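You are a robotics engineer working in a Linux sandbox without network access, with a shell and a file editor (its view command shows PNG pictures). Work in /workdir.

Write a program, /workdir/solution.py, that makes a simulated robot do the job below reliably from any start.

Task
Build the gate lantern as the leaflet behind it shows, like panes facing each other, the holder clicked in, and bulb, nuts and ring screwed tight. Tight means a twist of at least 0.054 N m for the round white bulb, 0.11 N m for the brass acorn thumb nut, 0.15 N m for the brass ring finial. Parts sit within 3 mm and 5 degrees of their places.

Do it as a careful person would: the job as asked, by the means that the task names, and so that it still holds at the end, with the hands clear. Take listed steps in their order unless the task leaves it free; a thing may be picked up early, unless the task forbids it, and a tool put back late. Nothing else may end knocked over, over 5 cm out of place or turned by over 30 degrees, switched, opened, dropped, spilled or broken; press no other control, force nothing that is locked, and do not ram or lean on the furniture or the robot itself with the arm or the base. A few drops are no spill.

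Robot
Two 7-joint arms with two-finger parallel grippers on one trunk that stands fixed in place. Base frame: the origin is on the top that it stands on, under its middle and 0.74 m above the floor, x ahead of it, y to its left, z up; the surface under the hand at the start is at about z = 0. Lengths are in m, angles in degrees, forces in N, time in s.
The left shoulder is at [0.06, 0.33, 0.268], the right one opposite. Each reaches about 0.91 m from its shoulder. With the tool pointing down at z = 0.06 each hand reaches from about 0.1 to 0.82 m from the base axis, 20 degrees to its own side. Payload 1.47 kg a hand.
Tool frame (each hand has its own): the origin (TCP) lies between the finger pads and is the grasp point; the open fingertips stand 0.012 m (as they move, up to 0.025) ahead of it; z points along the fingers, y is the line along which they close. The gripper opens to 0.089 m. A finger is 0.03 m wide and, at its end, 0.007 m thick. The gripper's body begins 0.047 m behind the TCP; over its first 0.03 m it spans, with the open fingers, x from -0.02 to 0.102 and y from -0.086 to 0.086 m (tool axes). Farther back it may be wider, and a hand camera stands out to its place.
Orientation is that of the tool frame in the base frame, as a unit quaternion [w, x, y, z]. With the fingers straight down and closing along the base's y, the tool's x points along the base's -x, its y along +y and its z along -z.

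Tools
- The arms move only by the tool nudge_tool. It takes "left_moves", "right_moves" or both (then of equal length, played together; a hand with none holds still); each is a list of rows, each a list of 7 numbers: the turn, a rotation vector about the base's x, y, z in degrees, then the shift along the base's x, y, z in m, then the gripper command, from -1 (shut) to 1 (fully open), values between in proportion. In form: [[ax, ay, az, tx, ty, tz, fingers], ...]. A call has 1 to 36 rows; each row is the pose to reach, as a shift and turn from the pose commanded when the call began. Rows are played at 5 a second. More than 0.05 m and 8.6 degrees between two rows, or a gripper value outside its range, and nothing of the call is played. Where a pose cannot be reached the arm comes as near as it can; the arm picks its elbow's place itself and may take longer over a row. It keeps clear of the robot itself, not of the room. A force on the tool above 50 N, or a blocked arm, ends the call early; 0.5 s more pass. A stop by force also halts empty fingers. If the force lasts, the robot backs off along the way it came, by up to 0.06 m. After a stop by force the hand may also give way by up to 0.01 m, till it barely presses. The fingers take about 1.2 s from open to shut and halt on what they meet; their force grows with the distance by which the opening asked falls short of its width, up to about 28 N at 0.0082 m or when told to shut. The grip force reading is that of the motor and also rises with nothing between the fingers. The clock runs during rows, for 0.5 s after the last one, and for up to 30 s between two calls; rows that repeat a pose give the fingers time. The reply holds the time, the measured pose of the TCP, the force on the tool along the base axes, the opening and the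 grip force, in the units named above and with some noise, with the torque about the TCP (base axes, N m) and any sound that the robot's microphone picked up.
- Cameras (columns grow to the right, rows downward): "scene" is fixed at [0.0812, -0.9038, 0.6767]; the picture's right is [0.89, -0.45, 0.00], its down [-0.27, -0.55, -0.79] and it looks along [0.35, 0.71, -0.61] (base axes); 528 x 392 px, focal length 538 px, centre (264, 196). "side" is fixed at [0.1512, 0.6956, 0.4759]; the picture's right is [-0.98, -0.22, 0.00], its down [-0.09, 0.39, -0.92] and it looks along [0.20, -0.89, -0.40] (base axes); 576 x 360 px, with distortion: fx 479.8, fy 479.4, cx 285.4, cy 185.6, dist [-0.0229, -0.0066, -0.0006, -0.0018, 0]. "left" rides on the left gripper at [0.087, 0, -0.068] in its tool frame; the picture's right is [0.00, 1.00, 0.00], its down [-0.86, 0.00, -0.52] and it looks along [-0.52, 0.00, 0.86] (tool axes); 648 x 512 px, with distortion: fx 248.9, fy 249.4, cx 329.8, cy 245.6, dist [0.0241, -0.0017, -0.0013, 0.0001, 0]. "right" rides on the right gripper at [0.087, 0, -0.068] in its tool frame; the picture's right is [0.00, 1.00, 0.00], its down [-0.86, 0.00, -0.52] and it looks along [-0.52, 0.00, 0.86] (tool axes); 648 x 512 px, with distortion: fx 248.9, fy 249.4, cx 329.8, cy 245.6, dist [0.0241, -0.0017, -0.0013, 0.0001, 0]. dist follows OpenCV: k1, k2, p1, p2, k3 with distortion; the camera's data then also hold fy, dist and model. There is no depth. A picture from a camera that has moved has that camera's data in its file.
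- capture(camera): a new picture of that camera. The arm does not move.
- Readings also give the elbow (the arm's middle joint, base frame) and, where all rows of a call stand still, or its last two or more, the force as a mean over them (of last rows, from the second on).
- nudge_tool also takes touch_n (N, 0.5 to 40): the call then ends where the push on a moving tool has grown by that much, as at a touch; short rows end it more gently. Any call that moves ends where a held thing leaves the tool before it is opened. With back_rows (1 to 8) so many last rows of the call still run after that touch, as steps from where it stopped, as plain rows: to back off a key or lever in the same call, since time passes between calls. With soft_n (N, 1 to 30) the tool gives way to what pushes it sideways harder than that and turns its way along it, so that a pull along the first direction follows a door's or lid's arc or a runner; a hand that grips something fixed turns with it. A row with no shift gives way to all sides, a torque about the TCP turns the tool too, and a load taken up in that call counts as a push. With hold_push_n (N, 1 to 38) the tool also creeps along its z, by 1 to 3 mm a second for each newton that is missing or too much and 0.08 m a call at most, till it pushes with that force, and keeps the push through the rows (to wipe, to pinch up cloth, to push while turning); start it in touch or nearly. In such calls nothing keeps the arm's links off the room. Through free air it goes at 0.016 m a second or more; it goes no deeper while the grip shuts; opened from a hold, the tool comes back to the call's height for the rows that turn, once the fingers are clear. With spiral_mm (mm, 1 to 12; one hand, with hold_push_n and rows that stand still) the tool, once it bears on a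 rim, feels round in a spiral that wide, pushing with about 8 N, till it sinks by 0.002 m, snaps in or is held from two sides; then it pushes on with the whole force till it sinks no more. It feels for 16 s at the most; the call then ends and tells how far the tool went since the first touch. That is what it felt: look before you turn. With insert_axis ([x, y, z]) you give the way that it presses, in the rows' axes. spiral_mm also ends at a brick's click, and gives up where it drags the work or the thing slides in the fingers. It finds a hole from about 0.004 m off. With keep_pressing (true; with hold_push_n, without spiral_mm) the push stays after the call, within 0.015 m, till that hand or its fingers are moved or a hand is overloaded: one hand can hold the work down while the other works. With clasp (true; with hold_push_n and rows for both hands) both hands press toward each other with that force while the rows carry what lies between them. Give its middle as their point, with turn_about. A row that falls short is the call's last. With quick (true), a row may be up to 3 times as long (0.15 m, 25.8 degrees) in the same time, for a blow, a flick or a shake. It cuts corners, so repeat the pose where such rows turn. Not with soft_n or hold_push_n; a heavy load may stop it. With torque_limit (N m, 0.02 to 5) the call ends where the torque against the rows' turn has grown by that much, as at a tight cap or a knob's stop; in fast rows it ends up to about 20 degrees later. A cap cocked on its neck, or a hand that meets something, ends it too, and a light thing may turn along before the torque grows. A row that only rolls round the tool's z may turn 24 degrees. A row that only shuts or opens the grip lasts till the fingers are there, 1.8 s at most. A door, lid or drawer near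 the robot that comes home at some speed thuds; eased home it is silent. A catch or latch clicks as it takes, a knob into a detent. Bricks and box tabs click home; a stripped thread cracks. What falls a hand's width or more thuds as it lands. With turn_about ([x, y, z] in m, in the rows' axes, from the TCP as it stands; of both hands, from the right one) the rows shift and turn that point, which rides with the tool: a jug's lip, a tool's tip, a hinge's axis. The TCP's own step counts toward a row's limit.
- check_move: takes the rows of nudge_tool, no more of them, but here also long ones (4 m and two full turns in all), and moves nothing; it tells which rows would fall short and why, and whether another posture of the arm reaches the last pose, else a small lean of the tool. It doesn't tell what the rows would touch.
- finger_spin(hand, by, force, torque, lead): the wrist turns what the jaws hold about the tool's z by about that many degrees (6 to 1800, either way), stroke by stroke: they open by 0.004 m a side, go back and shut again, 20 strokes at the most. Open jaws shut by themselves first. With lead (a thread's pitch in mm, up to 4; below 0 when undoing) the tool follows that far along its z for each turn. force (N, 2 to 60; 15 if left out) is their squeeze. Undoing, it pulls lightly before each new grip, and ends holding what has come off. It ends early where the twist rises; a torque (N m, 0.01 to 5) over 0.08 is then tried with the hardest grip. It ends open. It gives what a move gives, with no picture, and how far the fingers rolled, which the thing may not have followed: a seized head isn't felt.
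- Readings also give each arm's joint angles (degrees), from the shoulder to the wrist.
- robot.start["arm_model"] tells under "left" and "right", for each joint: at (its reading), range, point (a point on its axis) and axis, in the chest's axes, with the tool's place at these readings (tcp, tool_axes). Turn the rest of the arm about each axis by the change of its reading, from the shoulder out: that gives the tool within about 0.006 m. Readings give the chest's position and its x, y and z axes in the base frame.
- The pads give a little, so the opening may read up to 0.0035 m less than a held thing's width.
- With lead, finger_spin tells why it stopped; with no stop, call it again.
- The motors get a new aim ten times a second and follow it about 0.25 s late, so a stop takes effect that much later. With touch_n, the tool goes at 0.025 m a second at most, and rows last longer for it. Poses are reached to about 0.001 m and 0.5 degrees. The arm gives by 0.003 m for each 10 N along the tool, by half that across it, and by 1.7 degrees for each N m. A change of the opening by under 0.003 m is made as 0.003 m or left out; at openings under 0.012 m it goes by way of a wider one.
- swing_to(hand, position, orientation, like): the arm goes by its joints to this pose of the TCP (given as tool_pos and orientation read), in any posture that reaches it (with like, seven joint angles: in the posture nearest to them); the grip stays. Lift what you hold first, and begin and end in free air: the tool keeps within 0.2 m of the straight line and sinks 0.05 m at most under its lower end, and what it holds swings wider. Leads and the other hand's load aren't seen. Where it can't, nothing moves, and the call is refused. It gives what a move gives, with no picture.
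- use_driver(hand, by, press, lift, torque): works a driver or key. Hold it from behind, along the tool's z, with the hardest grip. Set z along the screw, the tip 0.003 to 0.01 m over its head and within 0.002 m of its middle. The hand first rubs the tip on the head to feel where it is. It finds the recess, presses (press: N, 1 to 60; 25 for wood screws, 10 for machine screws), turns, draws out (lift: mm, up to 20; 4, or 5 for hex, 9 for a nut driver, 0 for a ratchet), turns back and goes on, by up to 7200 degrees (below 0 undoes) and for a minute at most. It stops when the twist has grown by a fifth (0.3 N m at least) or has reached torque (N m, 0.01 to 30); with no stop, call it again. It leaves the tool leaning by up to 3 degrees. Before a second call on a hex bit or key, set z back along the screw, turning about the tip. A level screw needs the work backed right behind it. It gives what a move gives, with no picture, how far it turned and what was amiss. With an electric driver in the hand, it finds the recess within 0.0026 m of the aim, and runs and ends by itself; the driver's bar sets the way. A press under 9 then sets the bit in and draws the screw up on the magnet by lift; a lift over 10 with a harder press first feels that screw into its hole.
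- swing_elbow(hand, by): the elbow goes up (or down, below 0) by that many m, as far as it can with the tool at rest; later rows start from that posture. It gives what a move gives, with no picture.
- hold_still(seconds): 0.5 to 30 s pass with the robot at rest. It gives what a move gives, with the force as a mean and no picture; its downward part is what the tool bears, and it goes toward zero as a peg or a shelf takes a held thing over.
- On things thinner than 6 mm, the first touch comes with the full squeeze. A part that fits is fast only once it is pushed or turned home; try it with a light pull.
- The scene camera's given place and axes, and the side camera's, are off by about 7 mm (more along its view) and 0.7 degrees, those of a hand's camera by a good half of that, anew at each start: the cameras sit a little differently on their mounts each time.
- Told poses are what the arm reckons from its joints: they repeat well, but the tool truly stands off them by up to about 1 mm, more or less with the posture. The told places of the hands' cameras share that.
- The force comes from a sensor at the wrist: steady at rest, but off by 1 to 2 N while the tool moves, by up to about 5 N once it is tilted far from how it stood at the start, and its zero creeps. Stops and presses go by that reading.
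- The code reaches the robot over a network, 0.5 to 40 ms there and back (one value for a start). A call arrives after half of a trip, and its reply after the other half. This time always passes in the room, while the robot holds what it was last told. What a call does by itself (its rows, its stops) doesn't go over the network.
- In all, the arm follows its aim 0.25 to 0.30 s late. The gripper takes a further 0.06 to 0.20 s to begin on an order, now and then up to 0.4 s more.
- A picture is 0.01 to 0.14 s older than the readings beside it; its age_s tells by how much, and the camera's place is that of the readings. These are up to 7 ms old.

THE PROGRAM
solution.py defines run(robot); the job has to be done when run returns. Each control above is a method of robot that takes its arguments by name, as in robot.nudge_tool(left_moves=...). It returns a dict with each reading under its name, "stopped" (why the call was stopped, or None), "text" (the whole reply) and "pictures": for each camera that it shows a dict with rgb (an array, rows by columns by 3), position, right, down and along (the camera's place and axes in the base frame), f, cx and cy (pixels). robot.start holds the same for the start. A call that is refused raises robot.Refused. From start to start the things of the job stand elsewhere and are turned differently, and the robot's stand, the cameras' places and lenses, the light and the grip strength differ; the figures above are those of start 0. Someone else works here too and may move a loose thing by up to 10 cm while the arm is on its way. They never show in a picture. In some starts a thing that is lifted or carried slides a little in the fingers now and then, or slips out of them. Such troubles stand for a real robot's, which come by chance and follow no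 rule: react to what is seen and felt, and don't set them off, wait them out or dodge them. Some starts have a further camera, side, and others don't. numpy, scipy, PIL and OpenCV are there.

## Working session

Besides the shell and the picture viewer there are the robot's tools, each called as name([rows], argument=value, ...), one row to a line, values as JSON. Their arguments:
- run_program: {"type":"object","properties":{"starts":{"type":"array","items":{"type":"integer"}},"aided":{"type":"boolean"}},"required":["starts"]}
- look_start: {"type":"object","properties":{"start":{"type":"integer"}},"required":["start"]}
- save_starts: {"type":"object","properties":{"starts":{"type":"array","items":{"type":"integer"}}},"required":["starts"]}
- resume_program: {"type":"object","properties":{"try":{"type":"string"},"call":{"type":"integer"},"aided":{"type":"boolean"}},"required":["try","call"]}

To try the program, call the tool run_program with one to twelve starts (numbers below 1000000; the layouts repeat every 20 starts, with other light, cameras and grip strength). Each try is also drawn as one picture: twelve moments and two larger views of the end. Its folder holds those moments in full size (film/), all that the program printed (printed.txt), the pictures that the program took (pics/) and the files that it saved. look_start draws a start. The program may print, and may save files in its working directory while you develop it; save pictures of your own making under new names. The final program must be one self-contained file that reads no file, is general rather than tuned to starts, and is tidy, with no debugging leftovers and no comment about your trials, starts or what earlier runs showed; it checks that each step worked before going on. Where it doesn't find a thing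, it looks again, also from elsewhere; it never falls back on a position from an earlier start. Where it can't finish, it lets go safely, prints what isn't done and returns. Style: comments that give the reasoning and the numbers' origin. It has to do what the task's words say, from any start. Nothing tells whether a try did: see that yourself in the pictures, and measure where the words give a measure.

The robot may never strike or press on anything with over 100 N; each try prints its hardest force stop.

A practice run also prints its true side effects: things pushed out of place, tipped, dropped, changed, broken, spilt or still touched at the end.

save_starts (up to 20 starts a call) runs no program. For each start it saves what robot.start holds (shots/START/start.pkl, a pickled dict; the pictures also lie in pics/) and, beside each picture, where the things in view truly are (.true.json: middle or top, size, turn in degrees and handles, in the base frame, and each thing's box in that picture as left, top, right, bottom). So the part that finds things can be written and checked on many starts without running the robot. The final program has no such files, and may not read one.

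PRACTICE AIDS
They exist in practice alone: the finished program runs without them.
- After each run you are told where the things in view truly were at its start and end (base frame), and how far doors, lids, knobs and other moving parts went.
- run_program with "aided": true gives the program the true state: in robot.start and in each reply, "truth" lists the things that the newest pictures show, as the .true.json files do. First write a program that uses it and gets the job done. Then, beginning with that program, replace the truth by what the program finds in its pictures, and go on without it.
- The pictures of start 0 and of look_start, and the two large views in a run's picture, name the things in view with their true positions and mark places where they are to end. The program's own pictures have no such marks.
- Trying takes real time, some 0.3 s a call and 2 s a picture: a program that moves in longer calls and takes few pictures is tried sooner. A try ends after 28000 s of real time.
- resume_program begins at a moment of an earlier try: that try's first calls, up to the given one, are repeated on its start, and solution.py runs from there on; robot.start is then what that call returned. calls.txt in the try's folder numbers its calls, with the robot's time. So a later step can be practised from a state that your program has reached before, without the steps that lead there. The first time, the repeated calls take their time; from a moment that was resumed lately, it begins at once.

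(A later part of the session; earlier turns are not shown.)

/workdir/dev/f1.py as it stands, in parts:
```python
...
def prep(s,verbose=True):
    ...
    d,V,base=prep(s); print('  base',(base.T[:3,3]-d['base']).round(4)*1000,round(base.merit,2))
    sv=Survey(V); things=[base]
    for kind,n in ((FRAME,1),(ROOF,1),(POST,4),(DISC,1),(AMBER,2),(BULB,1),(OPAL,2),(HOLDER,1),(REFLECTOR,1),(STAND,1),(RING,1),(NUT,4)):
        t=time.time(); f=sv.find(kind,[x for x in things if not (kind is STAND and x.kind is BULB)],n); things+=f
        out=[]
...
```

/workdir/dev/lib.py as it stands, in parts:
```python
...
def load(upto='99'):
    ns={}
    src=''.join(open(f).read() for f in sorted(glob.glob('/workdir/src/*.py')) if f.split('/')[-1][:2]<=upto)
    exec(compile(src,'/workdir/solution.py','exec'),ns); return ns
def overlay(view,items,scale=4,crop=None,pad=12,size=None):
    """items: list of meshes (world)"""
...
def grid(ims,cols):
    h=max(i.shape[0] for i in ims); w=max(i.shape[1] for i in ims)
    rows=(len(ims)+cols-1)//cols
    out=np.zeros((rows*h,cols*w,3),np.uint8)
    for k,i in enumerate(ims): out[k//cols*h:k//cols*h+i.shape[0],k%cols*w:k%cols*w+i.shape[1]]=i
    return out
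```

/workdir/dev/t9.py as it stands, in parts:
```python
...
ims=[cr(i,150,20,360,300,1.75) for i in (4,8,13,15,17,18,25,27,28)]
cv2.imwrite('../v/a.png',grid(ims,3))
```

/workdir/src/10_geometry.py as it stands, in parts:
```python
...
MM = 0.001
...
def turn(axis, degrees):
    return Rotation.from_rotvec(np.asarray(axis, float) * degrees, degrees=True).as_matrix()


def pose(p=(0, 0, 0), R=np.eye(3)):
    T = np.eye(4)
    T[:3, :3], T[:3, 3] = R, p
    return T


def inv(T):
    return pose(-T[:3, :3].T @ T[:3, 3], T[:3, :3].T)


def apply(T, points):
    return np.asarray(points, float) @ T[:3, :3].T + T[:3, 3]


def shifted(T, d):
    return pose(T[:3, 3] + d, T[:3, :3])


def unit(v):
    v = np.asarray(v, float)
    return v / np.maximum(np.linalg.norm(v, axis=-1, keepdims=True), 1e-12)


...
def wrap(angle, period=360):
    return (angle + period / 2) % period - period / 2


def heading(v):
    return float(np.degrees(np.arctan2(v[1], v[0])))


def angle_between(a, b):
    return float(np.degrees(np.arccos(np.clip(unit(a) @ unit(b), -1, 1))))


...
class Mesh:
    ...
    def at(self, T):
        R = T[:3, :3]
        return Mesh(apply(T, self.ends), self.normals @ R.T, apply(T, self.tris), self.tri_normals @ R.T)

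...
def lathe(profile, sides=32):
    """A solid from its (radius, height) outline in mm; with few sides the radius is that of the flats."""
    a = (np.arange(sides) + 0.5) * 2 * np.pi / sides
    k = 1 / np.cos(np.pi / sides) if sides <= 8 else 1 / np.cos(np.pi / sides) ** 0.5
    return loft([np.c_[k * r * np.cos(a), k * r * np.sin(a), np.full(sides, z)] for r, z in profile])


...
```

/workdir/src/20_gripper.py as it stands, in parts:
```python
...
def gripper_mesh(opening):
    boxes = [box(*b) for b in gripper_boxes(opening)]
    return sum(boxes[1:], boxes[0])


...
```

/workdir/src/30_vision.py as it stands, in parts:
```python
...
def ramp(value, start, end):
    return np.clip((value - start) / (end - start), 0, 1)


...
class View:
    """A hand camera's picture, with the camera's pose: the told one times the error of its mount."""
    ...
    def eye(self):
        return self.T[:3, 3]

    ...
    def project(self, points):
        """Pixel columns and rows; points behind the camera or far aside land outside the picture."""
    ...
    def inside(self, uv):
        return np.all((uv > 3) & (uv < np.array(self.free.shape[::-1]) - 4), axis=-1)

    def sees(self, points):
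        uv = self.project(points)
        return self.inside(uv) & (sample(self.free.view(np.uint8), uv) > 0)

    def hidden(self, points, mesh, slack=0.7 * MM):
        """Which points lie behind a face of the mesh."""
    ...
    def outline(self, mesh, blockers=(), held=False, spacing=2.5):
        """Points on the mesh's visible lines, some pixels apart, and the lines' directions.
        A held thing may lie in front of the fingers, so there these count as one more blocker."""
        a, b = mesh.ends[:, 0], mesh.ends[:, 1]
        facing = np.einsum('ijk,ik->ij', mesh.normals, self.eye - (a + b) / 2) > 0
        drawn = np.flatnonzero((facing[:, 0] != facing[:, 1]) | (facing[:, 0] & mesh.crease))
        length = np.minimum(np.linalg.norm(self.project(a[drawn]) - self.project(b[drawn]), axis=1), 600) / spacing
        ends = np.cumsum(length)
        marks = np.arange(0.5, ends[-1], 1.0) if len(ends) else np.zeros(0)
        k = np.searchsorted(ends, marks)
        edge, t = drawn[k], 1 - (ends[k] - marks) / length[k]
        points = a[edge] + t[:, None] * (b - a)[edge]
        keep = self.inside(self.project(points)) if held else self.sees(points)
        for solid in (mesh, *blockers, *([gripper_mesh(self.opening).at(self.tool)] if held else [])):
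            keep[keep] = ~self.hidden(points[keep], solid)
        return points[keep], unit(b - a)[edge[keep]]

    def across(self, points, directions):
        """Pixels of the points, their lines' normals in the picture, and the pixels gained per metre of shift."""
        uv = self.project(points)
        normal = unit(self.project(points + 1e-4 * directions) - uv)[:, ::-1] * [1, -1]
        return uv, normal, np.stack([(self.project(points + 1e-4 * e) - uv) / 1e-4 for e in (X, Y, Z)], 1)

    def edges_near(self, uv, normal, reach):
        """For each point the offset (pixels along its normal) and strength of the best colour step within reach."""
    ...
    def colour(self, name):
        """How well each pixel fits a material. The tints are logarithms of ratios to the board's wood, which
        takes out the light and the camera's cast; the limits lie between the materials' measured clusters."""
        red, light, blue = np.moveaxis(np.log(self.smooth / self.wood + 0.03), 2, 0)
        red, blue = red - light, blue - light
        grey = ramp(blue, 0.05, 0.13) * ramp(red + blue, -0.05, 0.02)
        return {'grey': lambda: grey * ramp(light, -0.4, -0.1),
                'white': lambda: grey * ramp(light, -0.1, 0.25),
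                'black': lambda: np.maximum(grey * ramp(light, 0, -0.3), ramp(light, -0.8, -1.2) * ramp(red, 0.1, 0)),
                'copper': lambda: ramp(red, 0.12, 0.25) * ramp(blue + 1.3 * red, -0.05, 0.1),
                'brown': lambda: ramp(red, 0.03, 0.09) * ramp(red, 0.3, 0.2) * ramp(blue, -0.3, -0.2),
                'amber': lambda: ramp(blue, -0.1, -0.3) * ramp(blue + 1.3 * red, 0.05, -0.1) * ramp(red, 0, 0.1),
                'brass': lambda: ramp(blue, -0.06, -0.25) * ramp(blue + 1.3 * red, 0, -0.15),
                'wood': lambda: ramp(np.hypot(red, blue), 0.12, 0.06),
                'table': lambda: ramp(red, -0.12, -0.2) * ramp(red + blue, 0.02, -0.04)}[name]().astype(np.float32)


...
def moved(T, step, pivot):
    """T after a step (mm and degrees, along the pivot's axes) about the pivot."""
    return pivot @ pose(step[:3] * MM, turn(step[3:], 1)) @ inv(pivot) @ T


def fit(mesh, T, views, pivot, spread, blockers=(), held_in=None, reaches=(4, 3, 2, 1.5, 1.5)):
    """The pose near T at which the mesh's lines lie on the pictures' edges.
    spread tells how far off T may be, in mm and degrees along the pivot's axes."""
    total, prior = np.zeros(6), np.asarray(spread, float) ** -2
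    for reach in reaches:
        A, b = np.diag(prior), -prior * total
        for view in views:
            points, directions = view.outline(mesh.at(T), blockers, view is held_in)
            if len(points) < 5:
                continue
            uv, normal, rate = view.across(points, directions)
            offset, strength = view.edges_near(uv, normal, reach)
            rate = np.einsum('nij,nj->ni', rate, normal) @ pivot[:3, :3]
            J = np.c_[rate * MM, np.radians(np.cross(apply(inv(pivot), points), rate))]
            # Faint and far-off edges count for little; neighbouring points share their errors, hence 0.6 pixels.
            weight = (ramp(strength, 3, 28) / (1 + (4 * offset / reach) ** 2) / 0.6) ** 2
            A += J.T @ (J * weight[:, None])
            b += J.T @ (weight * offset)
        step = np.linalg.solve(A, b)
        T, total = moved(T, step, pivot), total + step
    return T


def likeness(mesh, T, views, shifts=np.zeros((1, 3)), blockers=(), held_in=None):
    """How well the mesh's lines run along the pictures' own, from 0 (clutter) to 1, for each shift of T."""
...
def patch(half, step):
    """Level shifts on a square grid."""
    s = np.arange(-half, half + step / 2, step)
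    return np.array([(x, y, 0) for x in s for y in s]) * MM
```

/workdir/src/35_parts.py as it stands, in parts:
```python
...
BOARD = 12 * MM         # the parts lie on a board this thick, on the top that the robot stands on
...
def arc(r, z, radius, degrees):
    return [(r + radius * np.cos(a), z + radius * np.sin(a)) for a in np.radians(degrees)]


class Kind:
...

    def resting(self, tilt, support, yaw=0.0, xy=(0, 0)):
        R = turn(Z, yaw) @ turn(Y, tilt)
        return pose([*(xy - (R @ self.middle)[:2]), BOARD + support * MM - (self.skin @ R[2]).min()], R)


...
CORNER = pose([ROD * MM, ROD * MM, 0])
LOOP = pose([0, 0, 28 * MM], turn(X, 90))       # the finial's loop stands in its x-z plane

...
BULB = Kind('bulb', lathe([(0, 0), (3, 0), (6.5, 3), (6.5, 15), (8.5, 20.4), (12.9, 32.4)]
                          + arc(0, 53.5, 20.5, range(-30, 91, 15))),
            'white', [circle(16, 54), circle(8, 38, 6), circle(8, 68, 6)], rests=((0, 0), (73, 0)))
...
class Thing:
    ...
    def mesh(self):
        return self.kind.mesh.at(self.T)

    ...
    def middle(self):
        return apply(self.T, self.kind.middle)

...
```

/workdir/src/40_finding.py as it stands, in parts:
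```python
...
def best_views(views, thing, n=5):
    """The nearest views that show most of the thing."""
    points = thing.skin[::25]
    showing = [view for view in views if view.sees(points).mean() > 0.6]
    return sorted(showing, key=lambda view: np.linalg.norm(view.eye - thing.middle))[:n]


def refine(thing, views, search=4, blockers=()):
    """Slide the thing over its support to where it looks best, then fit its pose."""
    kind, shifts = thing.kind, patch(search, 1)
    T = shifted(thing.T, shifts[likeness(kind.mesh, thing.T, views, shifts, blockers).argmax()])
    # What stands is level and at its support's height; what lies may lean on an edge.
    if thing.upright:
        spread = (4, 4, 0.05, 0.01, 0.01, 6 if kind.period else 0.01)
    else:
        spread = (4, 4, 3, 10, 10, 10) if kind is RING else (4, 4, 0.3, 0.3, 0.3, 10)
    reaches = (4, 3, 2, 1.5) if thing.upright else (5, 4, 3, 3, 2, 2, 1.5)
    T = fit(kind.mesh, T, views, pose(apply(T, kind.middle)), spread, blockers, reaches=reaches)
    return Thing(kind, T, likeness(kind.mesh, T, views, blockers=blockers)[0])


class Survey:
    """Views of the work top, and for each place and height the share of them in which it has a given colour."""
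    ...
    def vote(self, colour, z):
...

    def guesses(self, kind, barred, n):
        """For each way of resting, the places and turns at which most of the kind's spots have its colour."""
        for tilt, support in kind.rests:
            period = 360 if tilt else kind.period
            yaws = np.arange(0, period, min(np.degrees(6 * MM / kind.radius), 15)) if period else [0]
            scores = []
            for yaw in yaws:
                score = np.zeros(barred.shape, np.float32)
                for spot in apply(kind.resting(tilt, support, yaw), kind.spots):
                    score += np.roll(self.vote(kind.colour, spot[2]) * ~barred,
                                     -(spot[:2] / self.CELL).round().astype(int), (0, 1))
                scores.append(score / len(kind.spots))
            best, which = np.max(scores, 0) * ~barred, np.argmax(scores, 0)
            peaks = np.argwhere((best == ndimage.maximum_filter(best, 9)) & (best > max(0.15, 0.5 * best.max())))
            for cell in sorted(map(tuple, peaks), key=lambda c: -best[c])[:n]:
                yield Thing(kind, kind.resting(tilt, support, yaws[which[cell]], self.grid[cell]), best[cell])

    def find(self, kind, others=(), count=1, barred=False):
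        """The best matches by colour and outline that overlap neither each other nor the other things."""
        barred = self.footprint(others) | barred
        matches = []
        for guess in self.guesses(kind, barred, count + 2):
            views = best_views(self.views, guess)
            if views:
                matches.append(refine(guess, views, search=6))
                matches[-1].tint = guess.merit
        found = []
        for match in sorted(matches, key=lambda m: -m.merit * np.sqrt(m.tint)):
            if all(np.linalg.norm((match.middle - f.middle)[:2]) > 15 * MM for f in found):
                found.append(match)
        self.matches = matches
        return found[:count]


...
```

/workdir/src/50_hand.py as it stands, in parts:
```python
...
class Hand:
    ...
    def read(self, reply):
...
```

```bash
cd /workdir && python - <<'E'
p='/workdir/src/40_finding.py'; s=open(p).read()
s=s.replace('''def refine(thing, views, search=4, blockers=()):
    """Slide the thing over its support to where it looks best, then fit its pose."""
    kind, shifts = thing.kind, patch(search, 1)
    T = shifted(thing.T, shifts[likeness(kind.mesh, thing.T, views, shifts, blockers).argmax()])
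''','''def refine(thing, views, search=4, yaws=(0,), blockers=()):
    """Slide and turn the thing on its support to where it looks best, then fit its pose."""
    kind, shifts = thing.kind, patch(search, 1)
    turned = [moved(thing.T, np.array([0, 0, 0, 0, 0, yaw]), pose(thing.middle)) for yaw in yaws]
    scores = np.array([likeness(kind.mesh, T, views, shifts, blockers) for T in turned])
    i, j = np.unravel_index(scores.argmax(), scores.shape)
    T = shifted(turned[i], shifts[j])
''')
s=s.replace('''                matches.append(refine(guess, views, search=6))
''','''                matches.append(refine(guess, views, 7, kind.yaws_to_try(guess.upright)))
''')
s=s.replace('''    def guesses(self''','''    def board(self):
        """The board's outline: the least rectangle round the wood's largest patch, with what stands on it."""
        wood = ndimage.binary_opening(self.vote('wood', BOARD) > 0.5, iterations=2)
        labels = ndimage.label(ndimage.binary_closing(wood, iterations=4))[0]
        largest = labels == np.bincount(labels[labels > 0]).argmax()
        centre, size, yaw = cv2.minAreaRect((self.grid[largest] / MM).astype(np.float32))
        if abs(wrap(yaw, 180)) > 45:
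            size, yaw = size[::-1], yaw + 90
        return pose([*np.array(centre) * MM, BOARD], turn(Z, wrap(yaw, 180))), np.array(size) * MM / 2

    def guesses(self''')
open(p,'w').write(s)
p='/workdir/src/35_parts.py'; s=open(p).read()
s=s.replace('''    def resting(self''','''    def yaws_to_try(self, upright):
        """Turns round a first guess, in steps that move the farthest corner by about 2 mm."""
        if upright and not self.period:
            return (0,)
        step = np.degrees(2 * MM / (self.radius if upright else max(self.radius, self.height / 2)))
        return step * (np.arange(-5, 5) if self.radius < 15 * MM else np.arange(-3, 4))

    def resting(self''')
open(p,'w').write(s)
p='/workdir/dev/f1.py'; s=open(p).read()
s=s.replace("sv=Survey(V); things=[base]","""sv=Survey(V); things=[base]; B,half=sv.board(); print('  board',(B[:3,3]-d['base']).round(3),round(heading(B[:3,0]),1),half.round(3))
    loc=apply(inv(B),np.dstack([sv.grid,sv.grid[...,0]*0])); behind=loc[...,0]>half[0]+0.012""")
s=s.replace("x.kind is BULB)],n)","x.kind is BULB)],n,behind)")
open(p,'w').write(s)
E
cd dev; python f1.py 0 6 7
```

```text
0 base [ 0.3509 -0.1517  0.012 ] 1.3 0.57 1.5
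   left [-1.08  1.35  3.86] [ 0.37 -0.02  0.02] 0.2
   right [-0.15  2.63 -0.46] [-0.28  0.06  0.04] 0.14
  base [ 0.2  0.4 12. ] 0.72
  board [0.021 0.001 0.012] 0.3 [0.159 0.359]
   top frame ['1.1 t0 m0.66 c0.95'] next ['0.41/0.84', '0.35/0.72'] 1.8
   roof ['[0.476, -0.364, 0.041] t0 m0.51 c0.90'] next [] 0.4
   post ['0.9 t0 m0.63 c0.96', '0.9 t0 m0.62 c0.95', '0.8 t0 m0.61 c0.94', '0.6 t0 m0.59 c0.97'] next ['-0.00/0.51'] 1.4
   rain disc ['2.9 t0 m0.74 c0.91'] next [] 0.1
   amber pane ['1.3 t0 m0.77 c0.75', '1.0 t0 m0.71 c0.79'] next [] 0.6
   bulb ['0.9 t0 m0.69 c0.96'] next ['0.24/0.93', '0.18/0.93'] 1.2
   opal pane ['1.0 t0 m0.77 c0.78', '[0.497, 0.445, 0.056] t0 m0.21 c0.94'] next ['0.10/0.92'] 0.6
   lamp holder ['[0.469, 0.463, 0.034] t0 m0.16 c0.93'] next ['0.16/0.84', '0.14/0.84'] 0.6
   reflector ['[0.494, 0.473, 0.032] t0 m0.07 c0.94'] next ['0.05/0.86', '-0.01/0.91'] 0.2
   bulb stand ['[0.414, -0.024, 0.02] t0 m0.49 c0.48'] next ['0.16/0.38', '0.14/0.35'] 0.2
   ring finial ['[0.397, 0.156, 0.035] t0 m0.29 c0.62'] next ['0.24/0.66', '0.24/0.63'] 2.8
   nut ['1.6 t0 m0.72 c0.87', '1.4 t0 m0.71 c0.86', '[0.259, -0.443, 0.02] t0 m0.71 c0.84', '[0.248, -0.39, 0.02] t0 m0.65 c0.87'] next ['0.28/0.78', '0.22/0.89'] 0.1
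6 base [ 0.3551 -0.0988  0.012 ] 0.1 0.57 1.6
   left [ 0.09 -2.52  5.33] [-0.16  0.29  0.15] 0.17
   right [2.08 2.41 8.98] [ 0.06 -0.01 -0.04] 0.16
  base [ 0.4  1.  12. ] 0.72
  board [0.021 0.    0.012] 0.0 [0.159 0.359]
   top frame ['1.1 t0 m0.75 c0.97'] next ['0.42/0.85', '0.10/0.46'] 1.9
   roof ['[0.471, -0.271, 0.041] t0 m0.46 c0.93'] next [] 0.4
   post ['1.2 t0 m0.65 c0.94', '1.2 t0 m0.61 c0.95', '0.8 t0 m0.59 c0.94', '0.8 t0 m0.59 c0.93'] next ['0.04/0.54', '0.00/0.49'] 1.6
   rain disc ['0.7 t0 m0.75 c0.92'] next [] 0.1
   amber pane ['0.9 t0 m0.73 c0.81', '0.7 t0 m0.79 c0.66'] next [] 0.5
   bulb ['0.4 t73 m0.77 c0.95'] next ['0.43/0.94', '0.36/0.96'] 1.2
   opal pane ['[0.531, 0.033, 0.056] t0 m0.39 c0.86', '[0.531, 0.004, 0.056] t0 m0.34 c0.95'] next ['0.19/0.92', '0.13/0.94'] 0.5
   lamp holder ['[0.118, 0.333, 0.025] t90 m0.14 c0.83'] next ['0.12/0.78', '0.10/0.78'] 0.6
   reflector ['0.6 t0 m0.66 c0.75'] next ['0.07/0.82', '0.04/0.90'] 0.2
   bulb stand ['[0.415, 0.026, 0.02] t0 m0.71 c0.85'] next [] 0.1
   ring finial ['[0.417, -0.475, 0.018] t111 m0.33 c0.73'] next ['0.28/0.67', '0.24/0.77'] 2.9
   nut ['0.6 t0 m0.74 c0.92', '[0.246, -0.339, 0.021] t0 m0.72 c0.91', '0.5 t0 m0.73 c0.84', '[0.246, -0.394, 0.02] t0 m0.70 c0.85'] next ['0.25/0.89', '0.28/0.69'] 0.2
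7 base [0.3441 0.0471 0.012 ] -0.3 0.48 1.6
   left [-4.   -2.81  2.87] [ 0.56 -0.03  0.04] 0.12
   right [3.26 2.25 3.73] [-0.1  -0.45 -0.29] 0.11
  base [-0.9 -0.1 12. ] 0.72
  board [ 0.02  -0.001  0.012] 0.0 [0.158 0.358]
   top frame ['0.8 t0 m0.76 c0.93'] next ['0.44/0.82', '0.39/0.71'] 1.9
   roof ['[0.47, -0.121, 0.041] t0 m0.45 c0.93'] next [] 0.5
   post ['0.6 t0 m0.69 c0.95', '0.9 t0 m0.66 c0.94', '1.3 t0 m0.64 c0.92', '1.0 t0 m0.62 c0.88'] next ['-0.01/0.81', '-0.07/0.74'] 1.6
   rain disc ['0.3 t0 m0.75 c0.90'] next ['0.09/0.75', '0.09/0.73'] 0.2
   amber pane ['1.2 t0 m0.72 c0.73', '0.0 t0 m0.72 c0.67'] next [] 0.5
   bulb ['1.5 t73 m0.82 c0.99'] next ['0.40/0.99', '0.08/0.83'] 1.3
   opal pane ['1.5 t0 m0.70 c0.86', '[0.531, 0.151, 0.056] t0 m0.35 c0.92'] next ['0.18/0.95', '0.09/0.73'] 0.6
   lamp holder ['0.8 t0 m0.75 c0.53'] next ['0.16/0.82', '0.13/0.74'] 0.6
   reflector ['[0.114, 0.303, 0.032] t0 m0.08 c0.81'] next ['0.05/0.87'] 0.2
   bulb stand ['[0.415, 0.175, 0.019] t0 m0.76 c0.78'] next [] 0.1
   ring finial ['[0.398, 0.325, 0.035] t0 m0.30 c0.59'] next ['0.24/0.74', '0.23/0.72'] 3.0
   nut ['[0.24, -0.229, 0.021] t0 m0.72 c0.91', '0.9 t0 m0.70 c0.92', '0.7 t0 m0.71 c0.87', '[0.244, -0.19, 0.021] t0 m0.69 c0.93'] next ['0.41/0.96', '0.31/0.85'] 0.1
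```

```bash
cd /workdir/dev && cat > f2.py <<'E'
from f1 import *
ring={0:(0.524,-0.473), 6 :(0.414,-0.465), 7: (0.529,-0.257), 8: (0.447,-0.291), 9: (0.38,-0.431), 11: (0.414,-0.428), 14: (0.426,-0.212), 16: (0.46,-0.353), 17: (0.455,-0.496)}
out={}; ims=[]
for s,xy in ring.items():
    d,V,base=prep(s,False)
    sv=Survey(V,np.array(xy)-0.06,(0.12,0.12)); f=sv.find(RING)[0]
    print(s,f.middle.round(3),angle_between(f.T[:3,2],Z),f.merit)
    vs=best_views(V,f,6); out[s]=(f.T,[dict(pic=sh['pic'],T=v.T) for v,sh in zip(V,d['shots']) if v in vs])
    ims.append(np.vstack([overlay(v,[f.mesh],size=200) for v in vs[:4]]))
pickle.dump(out,open('rings.pkl','wb'))
cv2.imwrite('../v/a.png',np.hstack(ims))
E
python f2.py
```

```text
0 [ 0.523 -0.471  0.017] 103.85894020580822 0.3121521712657264
6 [ 0.412 -0.465  0.021] 123.98860896214707 0.31391967758476474
7 [ 0.53  -0.252  0.02 ] 102.41863912317991 0.2609973849671016
8 [ 0.447 -0.29   0.019] 106.10443865089749 0.26430759313290886
9 [ 0.384 -0.426  0.035] 3.3742966434069446e-05 0.22437821080606613
11 [ 0.461 -0.468  0.035] 1.7559531676877806e-05 0.2199518896004306
14 [ 0.423 -0.211  0.02 ] 105.60930519417218 0.2581798522392234
16 [ 0.456 -0.346  0.019] 105.46330841698558 0.2869406942603588
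17 [ 0.448 -0.489  0.035] 7.108915389017919e-05 0.29004091179562946
```

View /workdir/v/a.png

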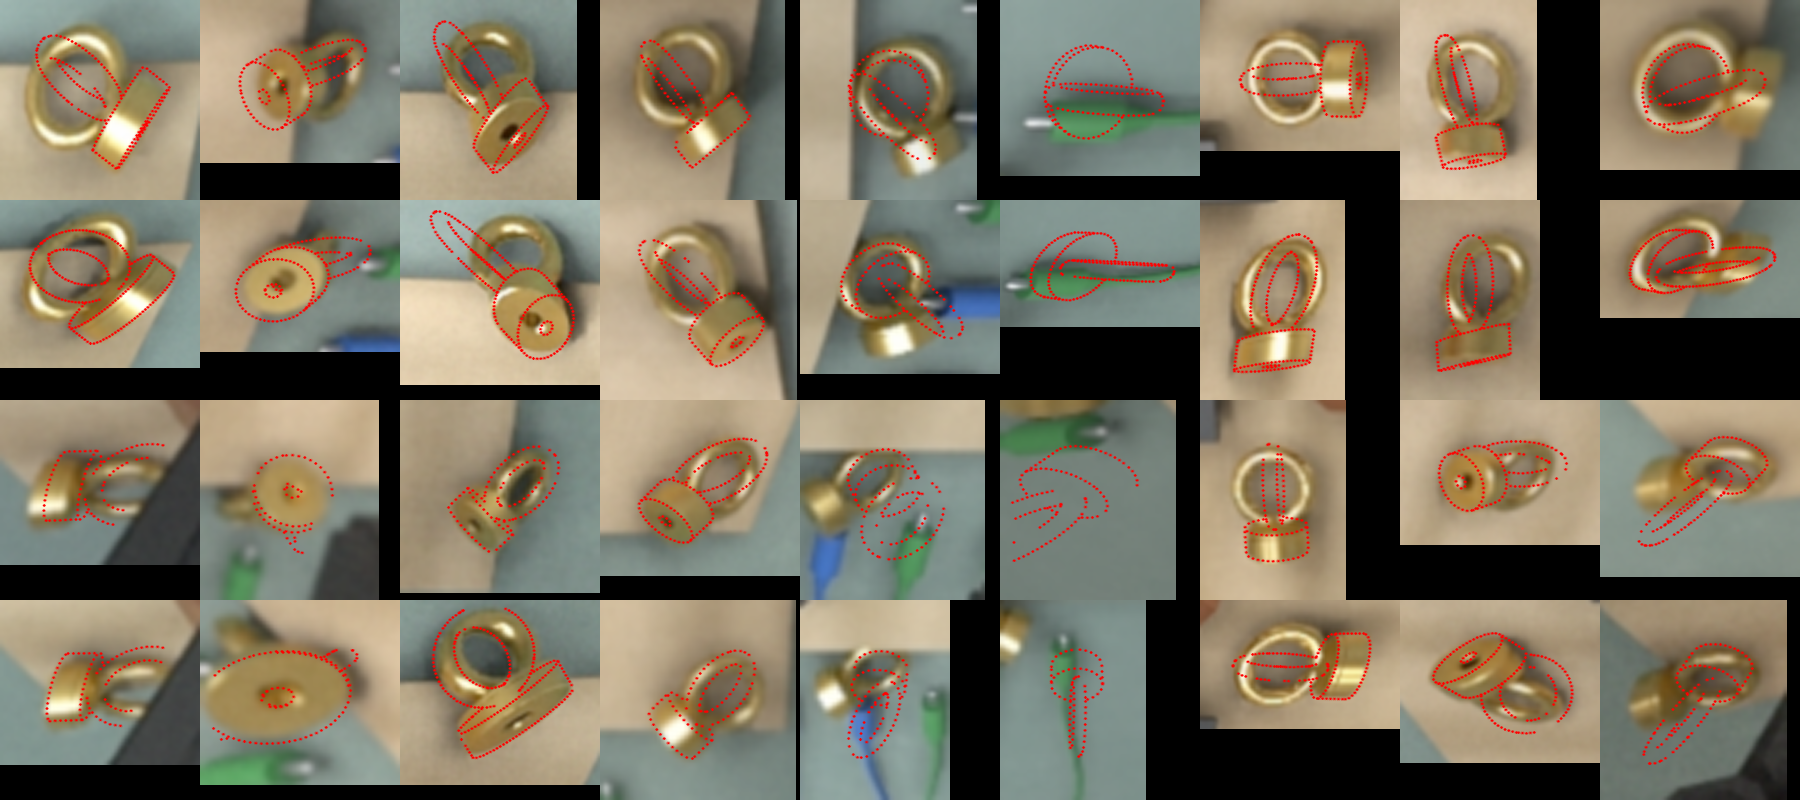

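```bash
cd /workdir && python - <<'E'
p='/workdir/src/35_parts.py'; s=open(p).read()
s=s.replace("turn(X, 90))       # the finial's loop stands in its x-z plane","turn(Y, 90))       # the finial's loop stands in its y-z plane")
open(p,'w').write(s)
p='/workdir/src/30_vision.py'; s=open(p).read()
s=s.replace("ramp(blue + 1.3 * red, 0, -0.15),","ramp(blue + 1.3 * red, 0, -0.15) * ramp(red, -0.2, -0.1),")
open(p,'w').write(s)
E
cd dev && cat > dims.py <<'E'
from lib import *
globals().update(load('40'))
def outline_e(self,mesh,blockers=(),held=False,spacing=2.0):
    a, b = mesh.ends[:, 0], mesh.ends[:, 1]
    facing = np.einsum('ijk,ik->ij', mesh.normals, self.eye - (a + b) / 2) > 0
    drawn = np.flatnonzero((facing[:, 0] != facing[:, 1]) | (facing[:, 0] & mesh.crease))
    length = np.minimum(np.linalg.norm(self.project(a[drawn]) - self.project(b[drawn]), axis=1), 600) / spacing
    ends = np.cumsum(length); marks = np.arange(0.5, ends[-1], 1.0); k = np.searchsorted(ends, marks)
    edge, t = drawn[k], 1 - (ends[k] - marks) / length[k]
    points = a[edge] + t[:, None] * (b - a)[edge]
    keep = self.inside(self.project(points)) if held else self.sees(points)
    for solid in (mesh, *blockers,*([gripper_mesh(self.opening).at(self.tool)] if held else [])): keep[keep] = ~self.hidden(points[keep], solid)
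    return points[keep], unit(b - a)[edge[keep]], edge[keep], t[keep]
def fit_dims(make,D,free,cases,reaches=(4,3,3,2,2,1.5,1.5),spread=(1,1,1,2,2,2),vs=0.3):
    """cases: list of [T, views]; each view gets its own small shift"""
    nv=sum(len(c[1]) for c in cases); N=len(free)+6*len(cases)+3*nv; tot=np.zeros(N)
    sig=np.r_[np.full(len(free),3.),np.tile(spread,len(cases)),np.full(3*nv,vs)]
    for reach in reaches:
        m=make(D); dm=[(make({**D,k:D[k]+0.002}).ends-m.ends)/0.002 for k in free]
        A=np.diag(sig**-2.); b=-tot/sig**2; vi=len(free)+6*len(cases); res=[]
        for ci,(T,views) in enumerate(cases):
            for v in views:
                P,dr,e,t=outline_e(v,m.at(shifted(T,tot[vi:vi+3]*MM)),held=getattr(v,'held',False))
                if len(P)>4:
                    uv,n,rate=v.across(P,dr); off,st=v.edges_near(uv,n,reach); rate=np.einsum('nij,nj->ni',rate,n)
                    w=(ramp(st,3,28)/(1+(4*off/reach)**2)/0.6)**2; J=np.zeros((len(P),N))
                    for i,d in enumerate(dm): J[:,i]=((d[e,0]*(1-t[:,None])+d[e,1]*t[:,None])@T[:3,:3].T*rate).sum(1)
                    c=len(free)+6*ci; J[:,c:c+6]=np.c_[rate*MM,np.radians(np.cross(P-T[:3,3],rate))]; J[:,vi:vi+3]=rate*MM
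                    A+=J.T@(J*w[:,None]); b+=J.T@(w*off); res.append(np.abs(off[st>15]))
                vi+=3
        x=np.linalg.solve(A,b); tot+=x
        for i,k in enumerate(free): D[k]+=x[i]
        for ci,c in enumerate(cases): c[0]=moved(c[0],x[len(free)+6*ci:][:6],pose(c[0][:3,3]))
    print({k:round(float(v),2) for k,v in D.items()},'res',np.median(np.concatenate(res)).round(2))
    return D
E
python f2.py && cat > f3.py <<'E'
from dims import *
R=pickle.load(open('rings.pkl','rb')); cases=[]
for s,(T,vs) in R.items():
    V=[]
    for x in vs[:4]:
        v=View(x['pic'],np.eye(4),0.0888); v.T=x['T']; V.append(v)
    cases.append([T,V])
make=lambda d: lathe([(0,6),(d['ri'],6),(d['ri'],0),(d['r'],0),(d['r'],d['h']),(0,d['h'])],24)+lathe(arc(d['R'],0,d['w'],range(0,391,30)),28).at(pose([0,0,d['z']*MM],turn(Y,90)))
D=dict(ri=2.8,r=13,h=11,R=15,w=2.8,z=28)
D=fit_dims(make,D,list(D),cases,spread=(3,3,3,8,8,8),reaches=(5,4,4,3,3,2,2,2,1.5,1.5))
ims=[]
for s,(T,V) in zip(R,cases):
    m=make(D).at(T); print(s,(T[:3,3]*1000).round(1),round(angle_between(T[:3,2],Z),1),'roll',round(np.degrees(np.arcsin(T[2,1])),1),'low',round(m.tris[...,2].min()*1000,1),likeness(make(D),T,V).round(2))
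    ims.append(np.vstack([overlay(v,[m],size=200) for v in V]))
cv2.imwrite('../v/a.png',np.hstack(ims))
E
python f3.py
```

```text
0 [ 0.522 -0.468  0.02 ] 102.95883868885967 0.43808727177894147
6 [ 0.407 -0.472  0.014] 128.6653813433634 0.4944548131701315
7 [ 0.533 -0.258  0.015] 127.4673010542161 0.516559209612539
8 [ 0.448 -0.292  0.02 ] 107.3042758169236 0.5150225454169411
9 [ 0.377 -0.433  0.008] 104.80884111787586 0.41162632512750097
11 [ 0.409 -0.434  0.011] 105.23908498694644 0.40558246699117423
14 [ 0.423 -0.211  0.02 ] 105.94035965245583 0.634629653025755
16 [ 0.458 -0.351  0.021] 107.22602634054648 0.5477432849652757
17 [ 0.45  -0.492  0.02 ] 105.13492910271005 0.5243813308012141
{'ri': 3.37, 'r': 12.71, 'h': 10.97, 'R': 14.77, 'w': 2.27, 'z': 27.89} res 0.39
0 [ 512.5 -488.6   24.4] 103.1 roll -1.8 low 9.5 [0.49]
6 [ 408.2 -454.1   27.4] 127.0 roll 0.0 low -0.5 [0.58]
7 [ 515.9 -264.3   28.2] 126.5 roll 12.6 low -0.1 [0.59]
8 [ 430.8 -305.2   25.9] 106.3 roll 4.1 low 10.6 [0.52]
9 [ 357.4 -443.3   15. ] 105.6 roll 5.5 low -0.3 [0.48]
11 [ 430.  -441.9   16.6] 105.0 roll -13.1 low 1.5 [0.54]
14 [ 424.1 -232.5   26.9] 105.7 roll -2.6 low 11.7 [0.64]
16 [ 436.2 -349.1   28. ] 107.4 roll -0.2 low 12.6 [0.53]
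17 [ 446.9 -513.9   26.6] 103.3 roll 6.3 low 11.6 [0.54]
```

View /workdir/v/a.png

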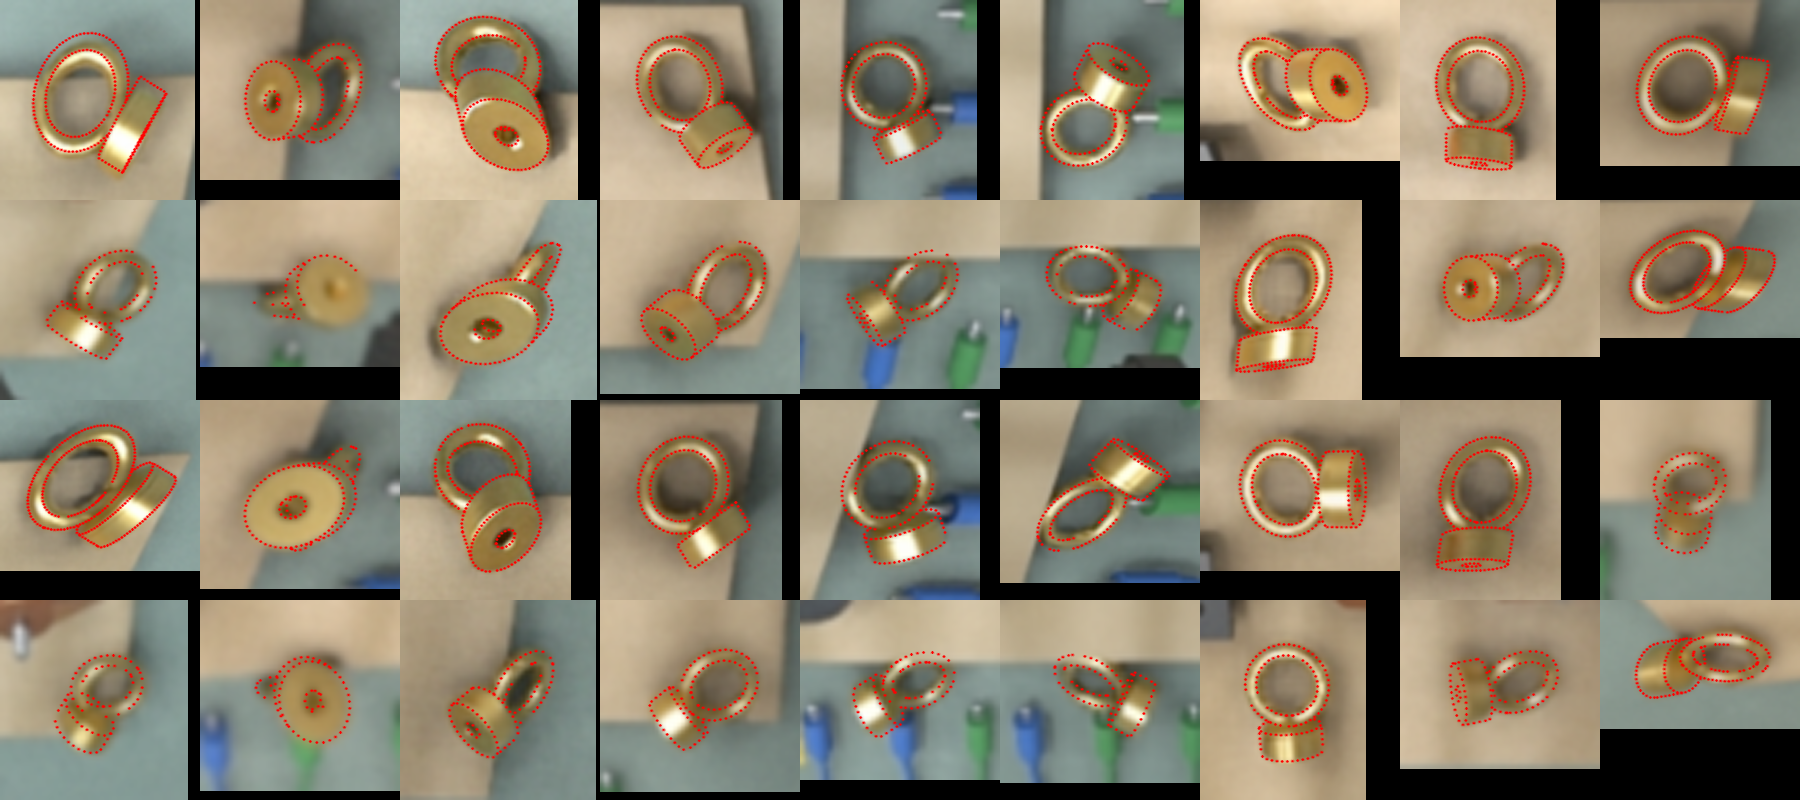

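```bash
cd /workdir && python - <<'E'
import pickle,numpy as np
s=pickle.load(open('shots/0/start.pkl','rb'))
m=s['arm_model']['right']
for k,v in m.items(): print(k,np.round(v,3).tolist() if not isinstance(v,str) else v)
E
grep -h -i "check_move" -A3 runs/00[2-5]_start0/printed.txt | head -20; head -c 1500 runs/005_start0/calls.txt; ls runs/005_start0 runs/005_start0/pics | head -30; cat runs/005_start0/pics/$(ls runs/005_start0/pics | grep json | tail -1)
```

```text
at [59.36, -42.69, -23.02, 126.88, -15.42, 93.23, -139.02]
range [[-175.0, 175.0], [-116.0, 118.0], [-175.0, 175.0], [-3.0, 181.0], [-175.0, 175.0], [-95.0, 178.0], [-175.0, 175.0]]
point [[0.06, -0.33, 0.0], [0.06, -0.33, 0.0], [-0.041, -0.501, 0.215], [-0.006, -0.481, 0.248], [0.262, -0.274, 0.343], [0.262, -0.274, 0.343], [0.32, -0.224, 0.246]]
axis [[0.0, 0.0, 1.0], [-0.86, 0.51, 0.0], [-0.346, -0.583, 0.735], [-0.645, 0.716, 0.265], [0.752, 0.656, 0.058], [-0.657, 0.754, -0.0], [0.002, 0.001, -1.0]]
1 3.0 s nudge_tool
2 6.7 s nudge_tool
3 7.7 s hold_still
4 8.7 s hold_still
5 9.7 s hold_still
6 10.7 s hold_still
7 11.6 s nudge_tool
8 12.5 s nudge_tool
9 13.4 s nudge_tool
10 14.3 s nudge_tool
11 15.3 s nudge_tool
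12 16.2 s nudge_tool
13 17.1 s nudge_tool
14 18.0 s nudge_tool
15 18.9 s nudge_tool
16 19.9 s nudge_tool
17 20.8 s nudge_tool
18 21.7 s nudge_tool
19 22.6 s nudge_tool
20 23.5 s nudge_tool
21 24.2 s nudge_tool
22 25.7 s hold_still
23 25.7 s capture
24 26.9 s nudge_tool
25 28.4 s hold_still
26 28.4 s capture
27 29.5 s nudge_tool
28 31.0 s hold_still
29 31.0 s capture
30 32.1 s nudge_tool
31 33.6 s hold_still
32 33.7 s capture
33 34.6 s nudge_tool
34 36.1 s hold_still
35 36.1 s capture
36 37.4 s nudge_tool
37 38.9 s hold_still
38 38.9 s capture
39 40.6 s nudge_tool
40 43.5 s nudge_tool
41 46.5 s nudge_tool
42 48.8 s nudge_tool
43 50.9 s nudge_tool
44 52.4 s hold_still
45 52.4 s capture
46 53.6 s nudge_tool
47 55.1 s hold_still
48 55.1 s capture
49 56.4 s nudge_tool
50 57.9 s hold_still
51 57.9 s capture
52 60.8 s nudge_tool
53 62.3 s hold_still
54 62.3 s capture
55 67.4 s nudge_tool
56 69.0 s hold_still
57 69.0 s capture
58 70.2 s nudge_tool
59 71.7 s hold_still
60 71.7 s capture
61 76.6 s nudge_tool
62 78.0 s nudge_tool
63 78.0 s capture
64 79.7 s nudge_tool
65 81.2 s nudge_tool
66 82.2 s hold_still
67 82.2 s capture
68 83.7 s nudge_tool
69 88.7 s nudge_tool
70 90.2 s hold_still
71 90.2 s capture
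72 90.2 s capture
73 91.7 s nudge_tool
74 91.7 s capture
75 94.2 s nruns/005_start0:
calls.txt
explore.pkl
film
film.png
pics
printed.txt
solution.py

runs/005_start0/pics:
000_left.json
000_left.png
000_right.json
000_right.png
000_scene.json
000_scene.png
000_side.json
000_side.png
027_right.json
027_right.png
030_right.json
030_right.png
034_right.json
034_right.png
037_right.json
037_right.png
041_right.json
041_right.png
044_right.json
044_right.png
{"position": [0.3492, 0.1573, 0.1495], "right": [1.0, -0.0053, -0.0007], "down": [0.0012, 0.106, 0.9944], "along": [-0.0052, -0.9944, 0.106], "f": 248.9, "cx": 329.8, "cy": 245.6, "fy": 249.4, "dist": [0.0241, -0.0017, -0.0013, 0.0001, 0], "model": "radial", "age_s": 0.093}Traceback (most recent call last):
  File "<stdin>", line 4, in <module>
    return _wrapfunc(a, 'round', decimals=decimals, out=out)
    return _wrapit(obj, method, *args, **kwds)
    result = getattr(arr, method)(*args, **kwds)
numpy._core._exceptions._UFuncOutputCastingError: Cannot cast ufunc 'multiply' output from dtype('float64') to dtype('bool') with casting rule 'same_kind'
```

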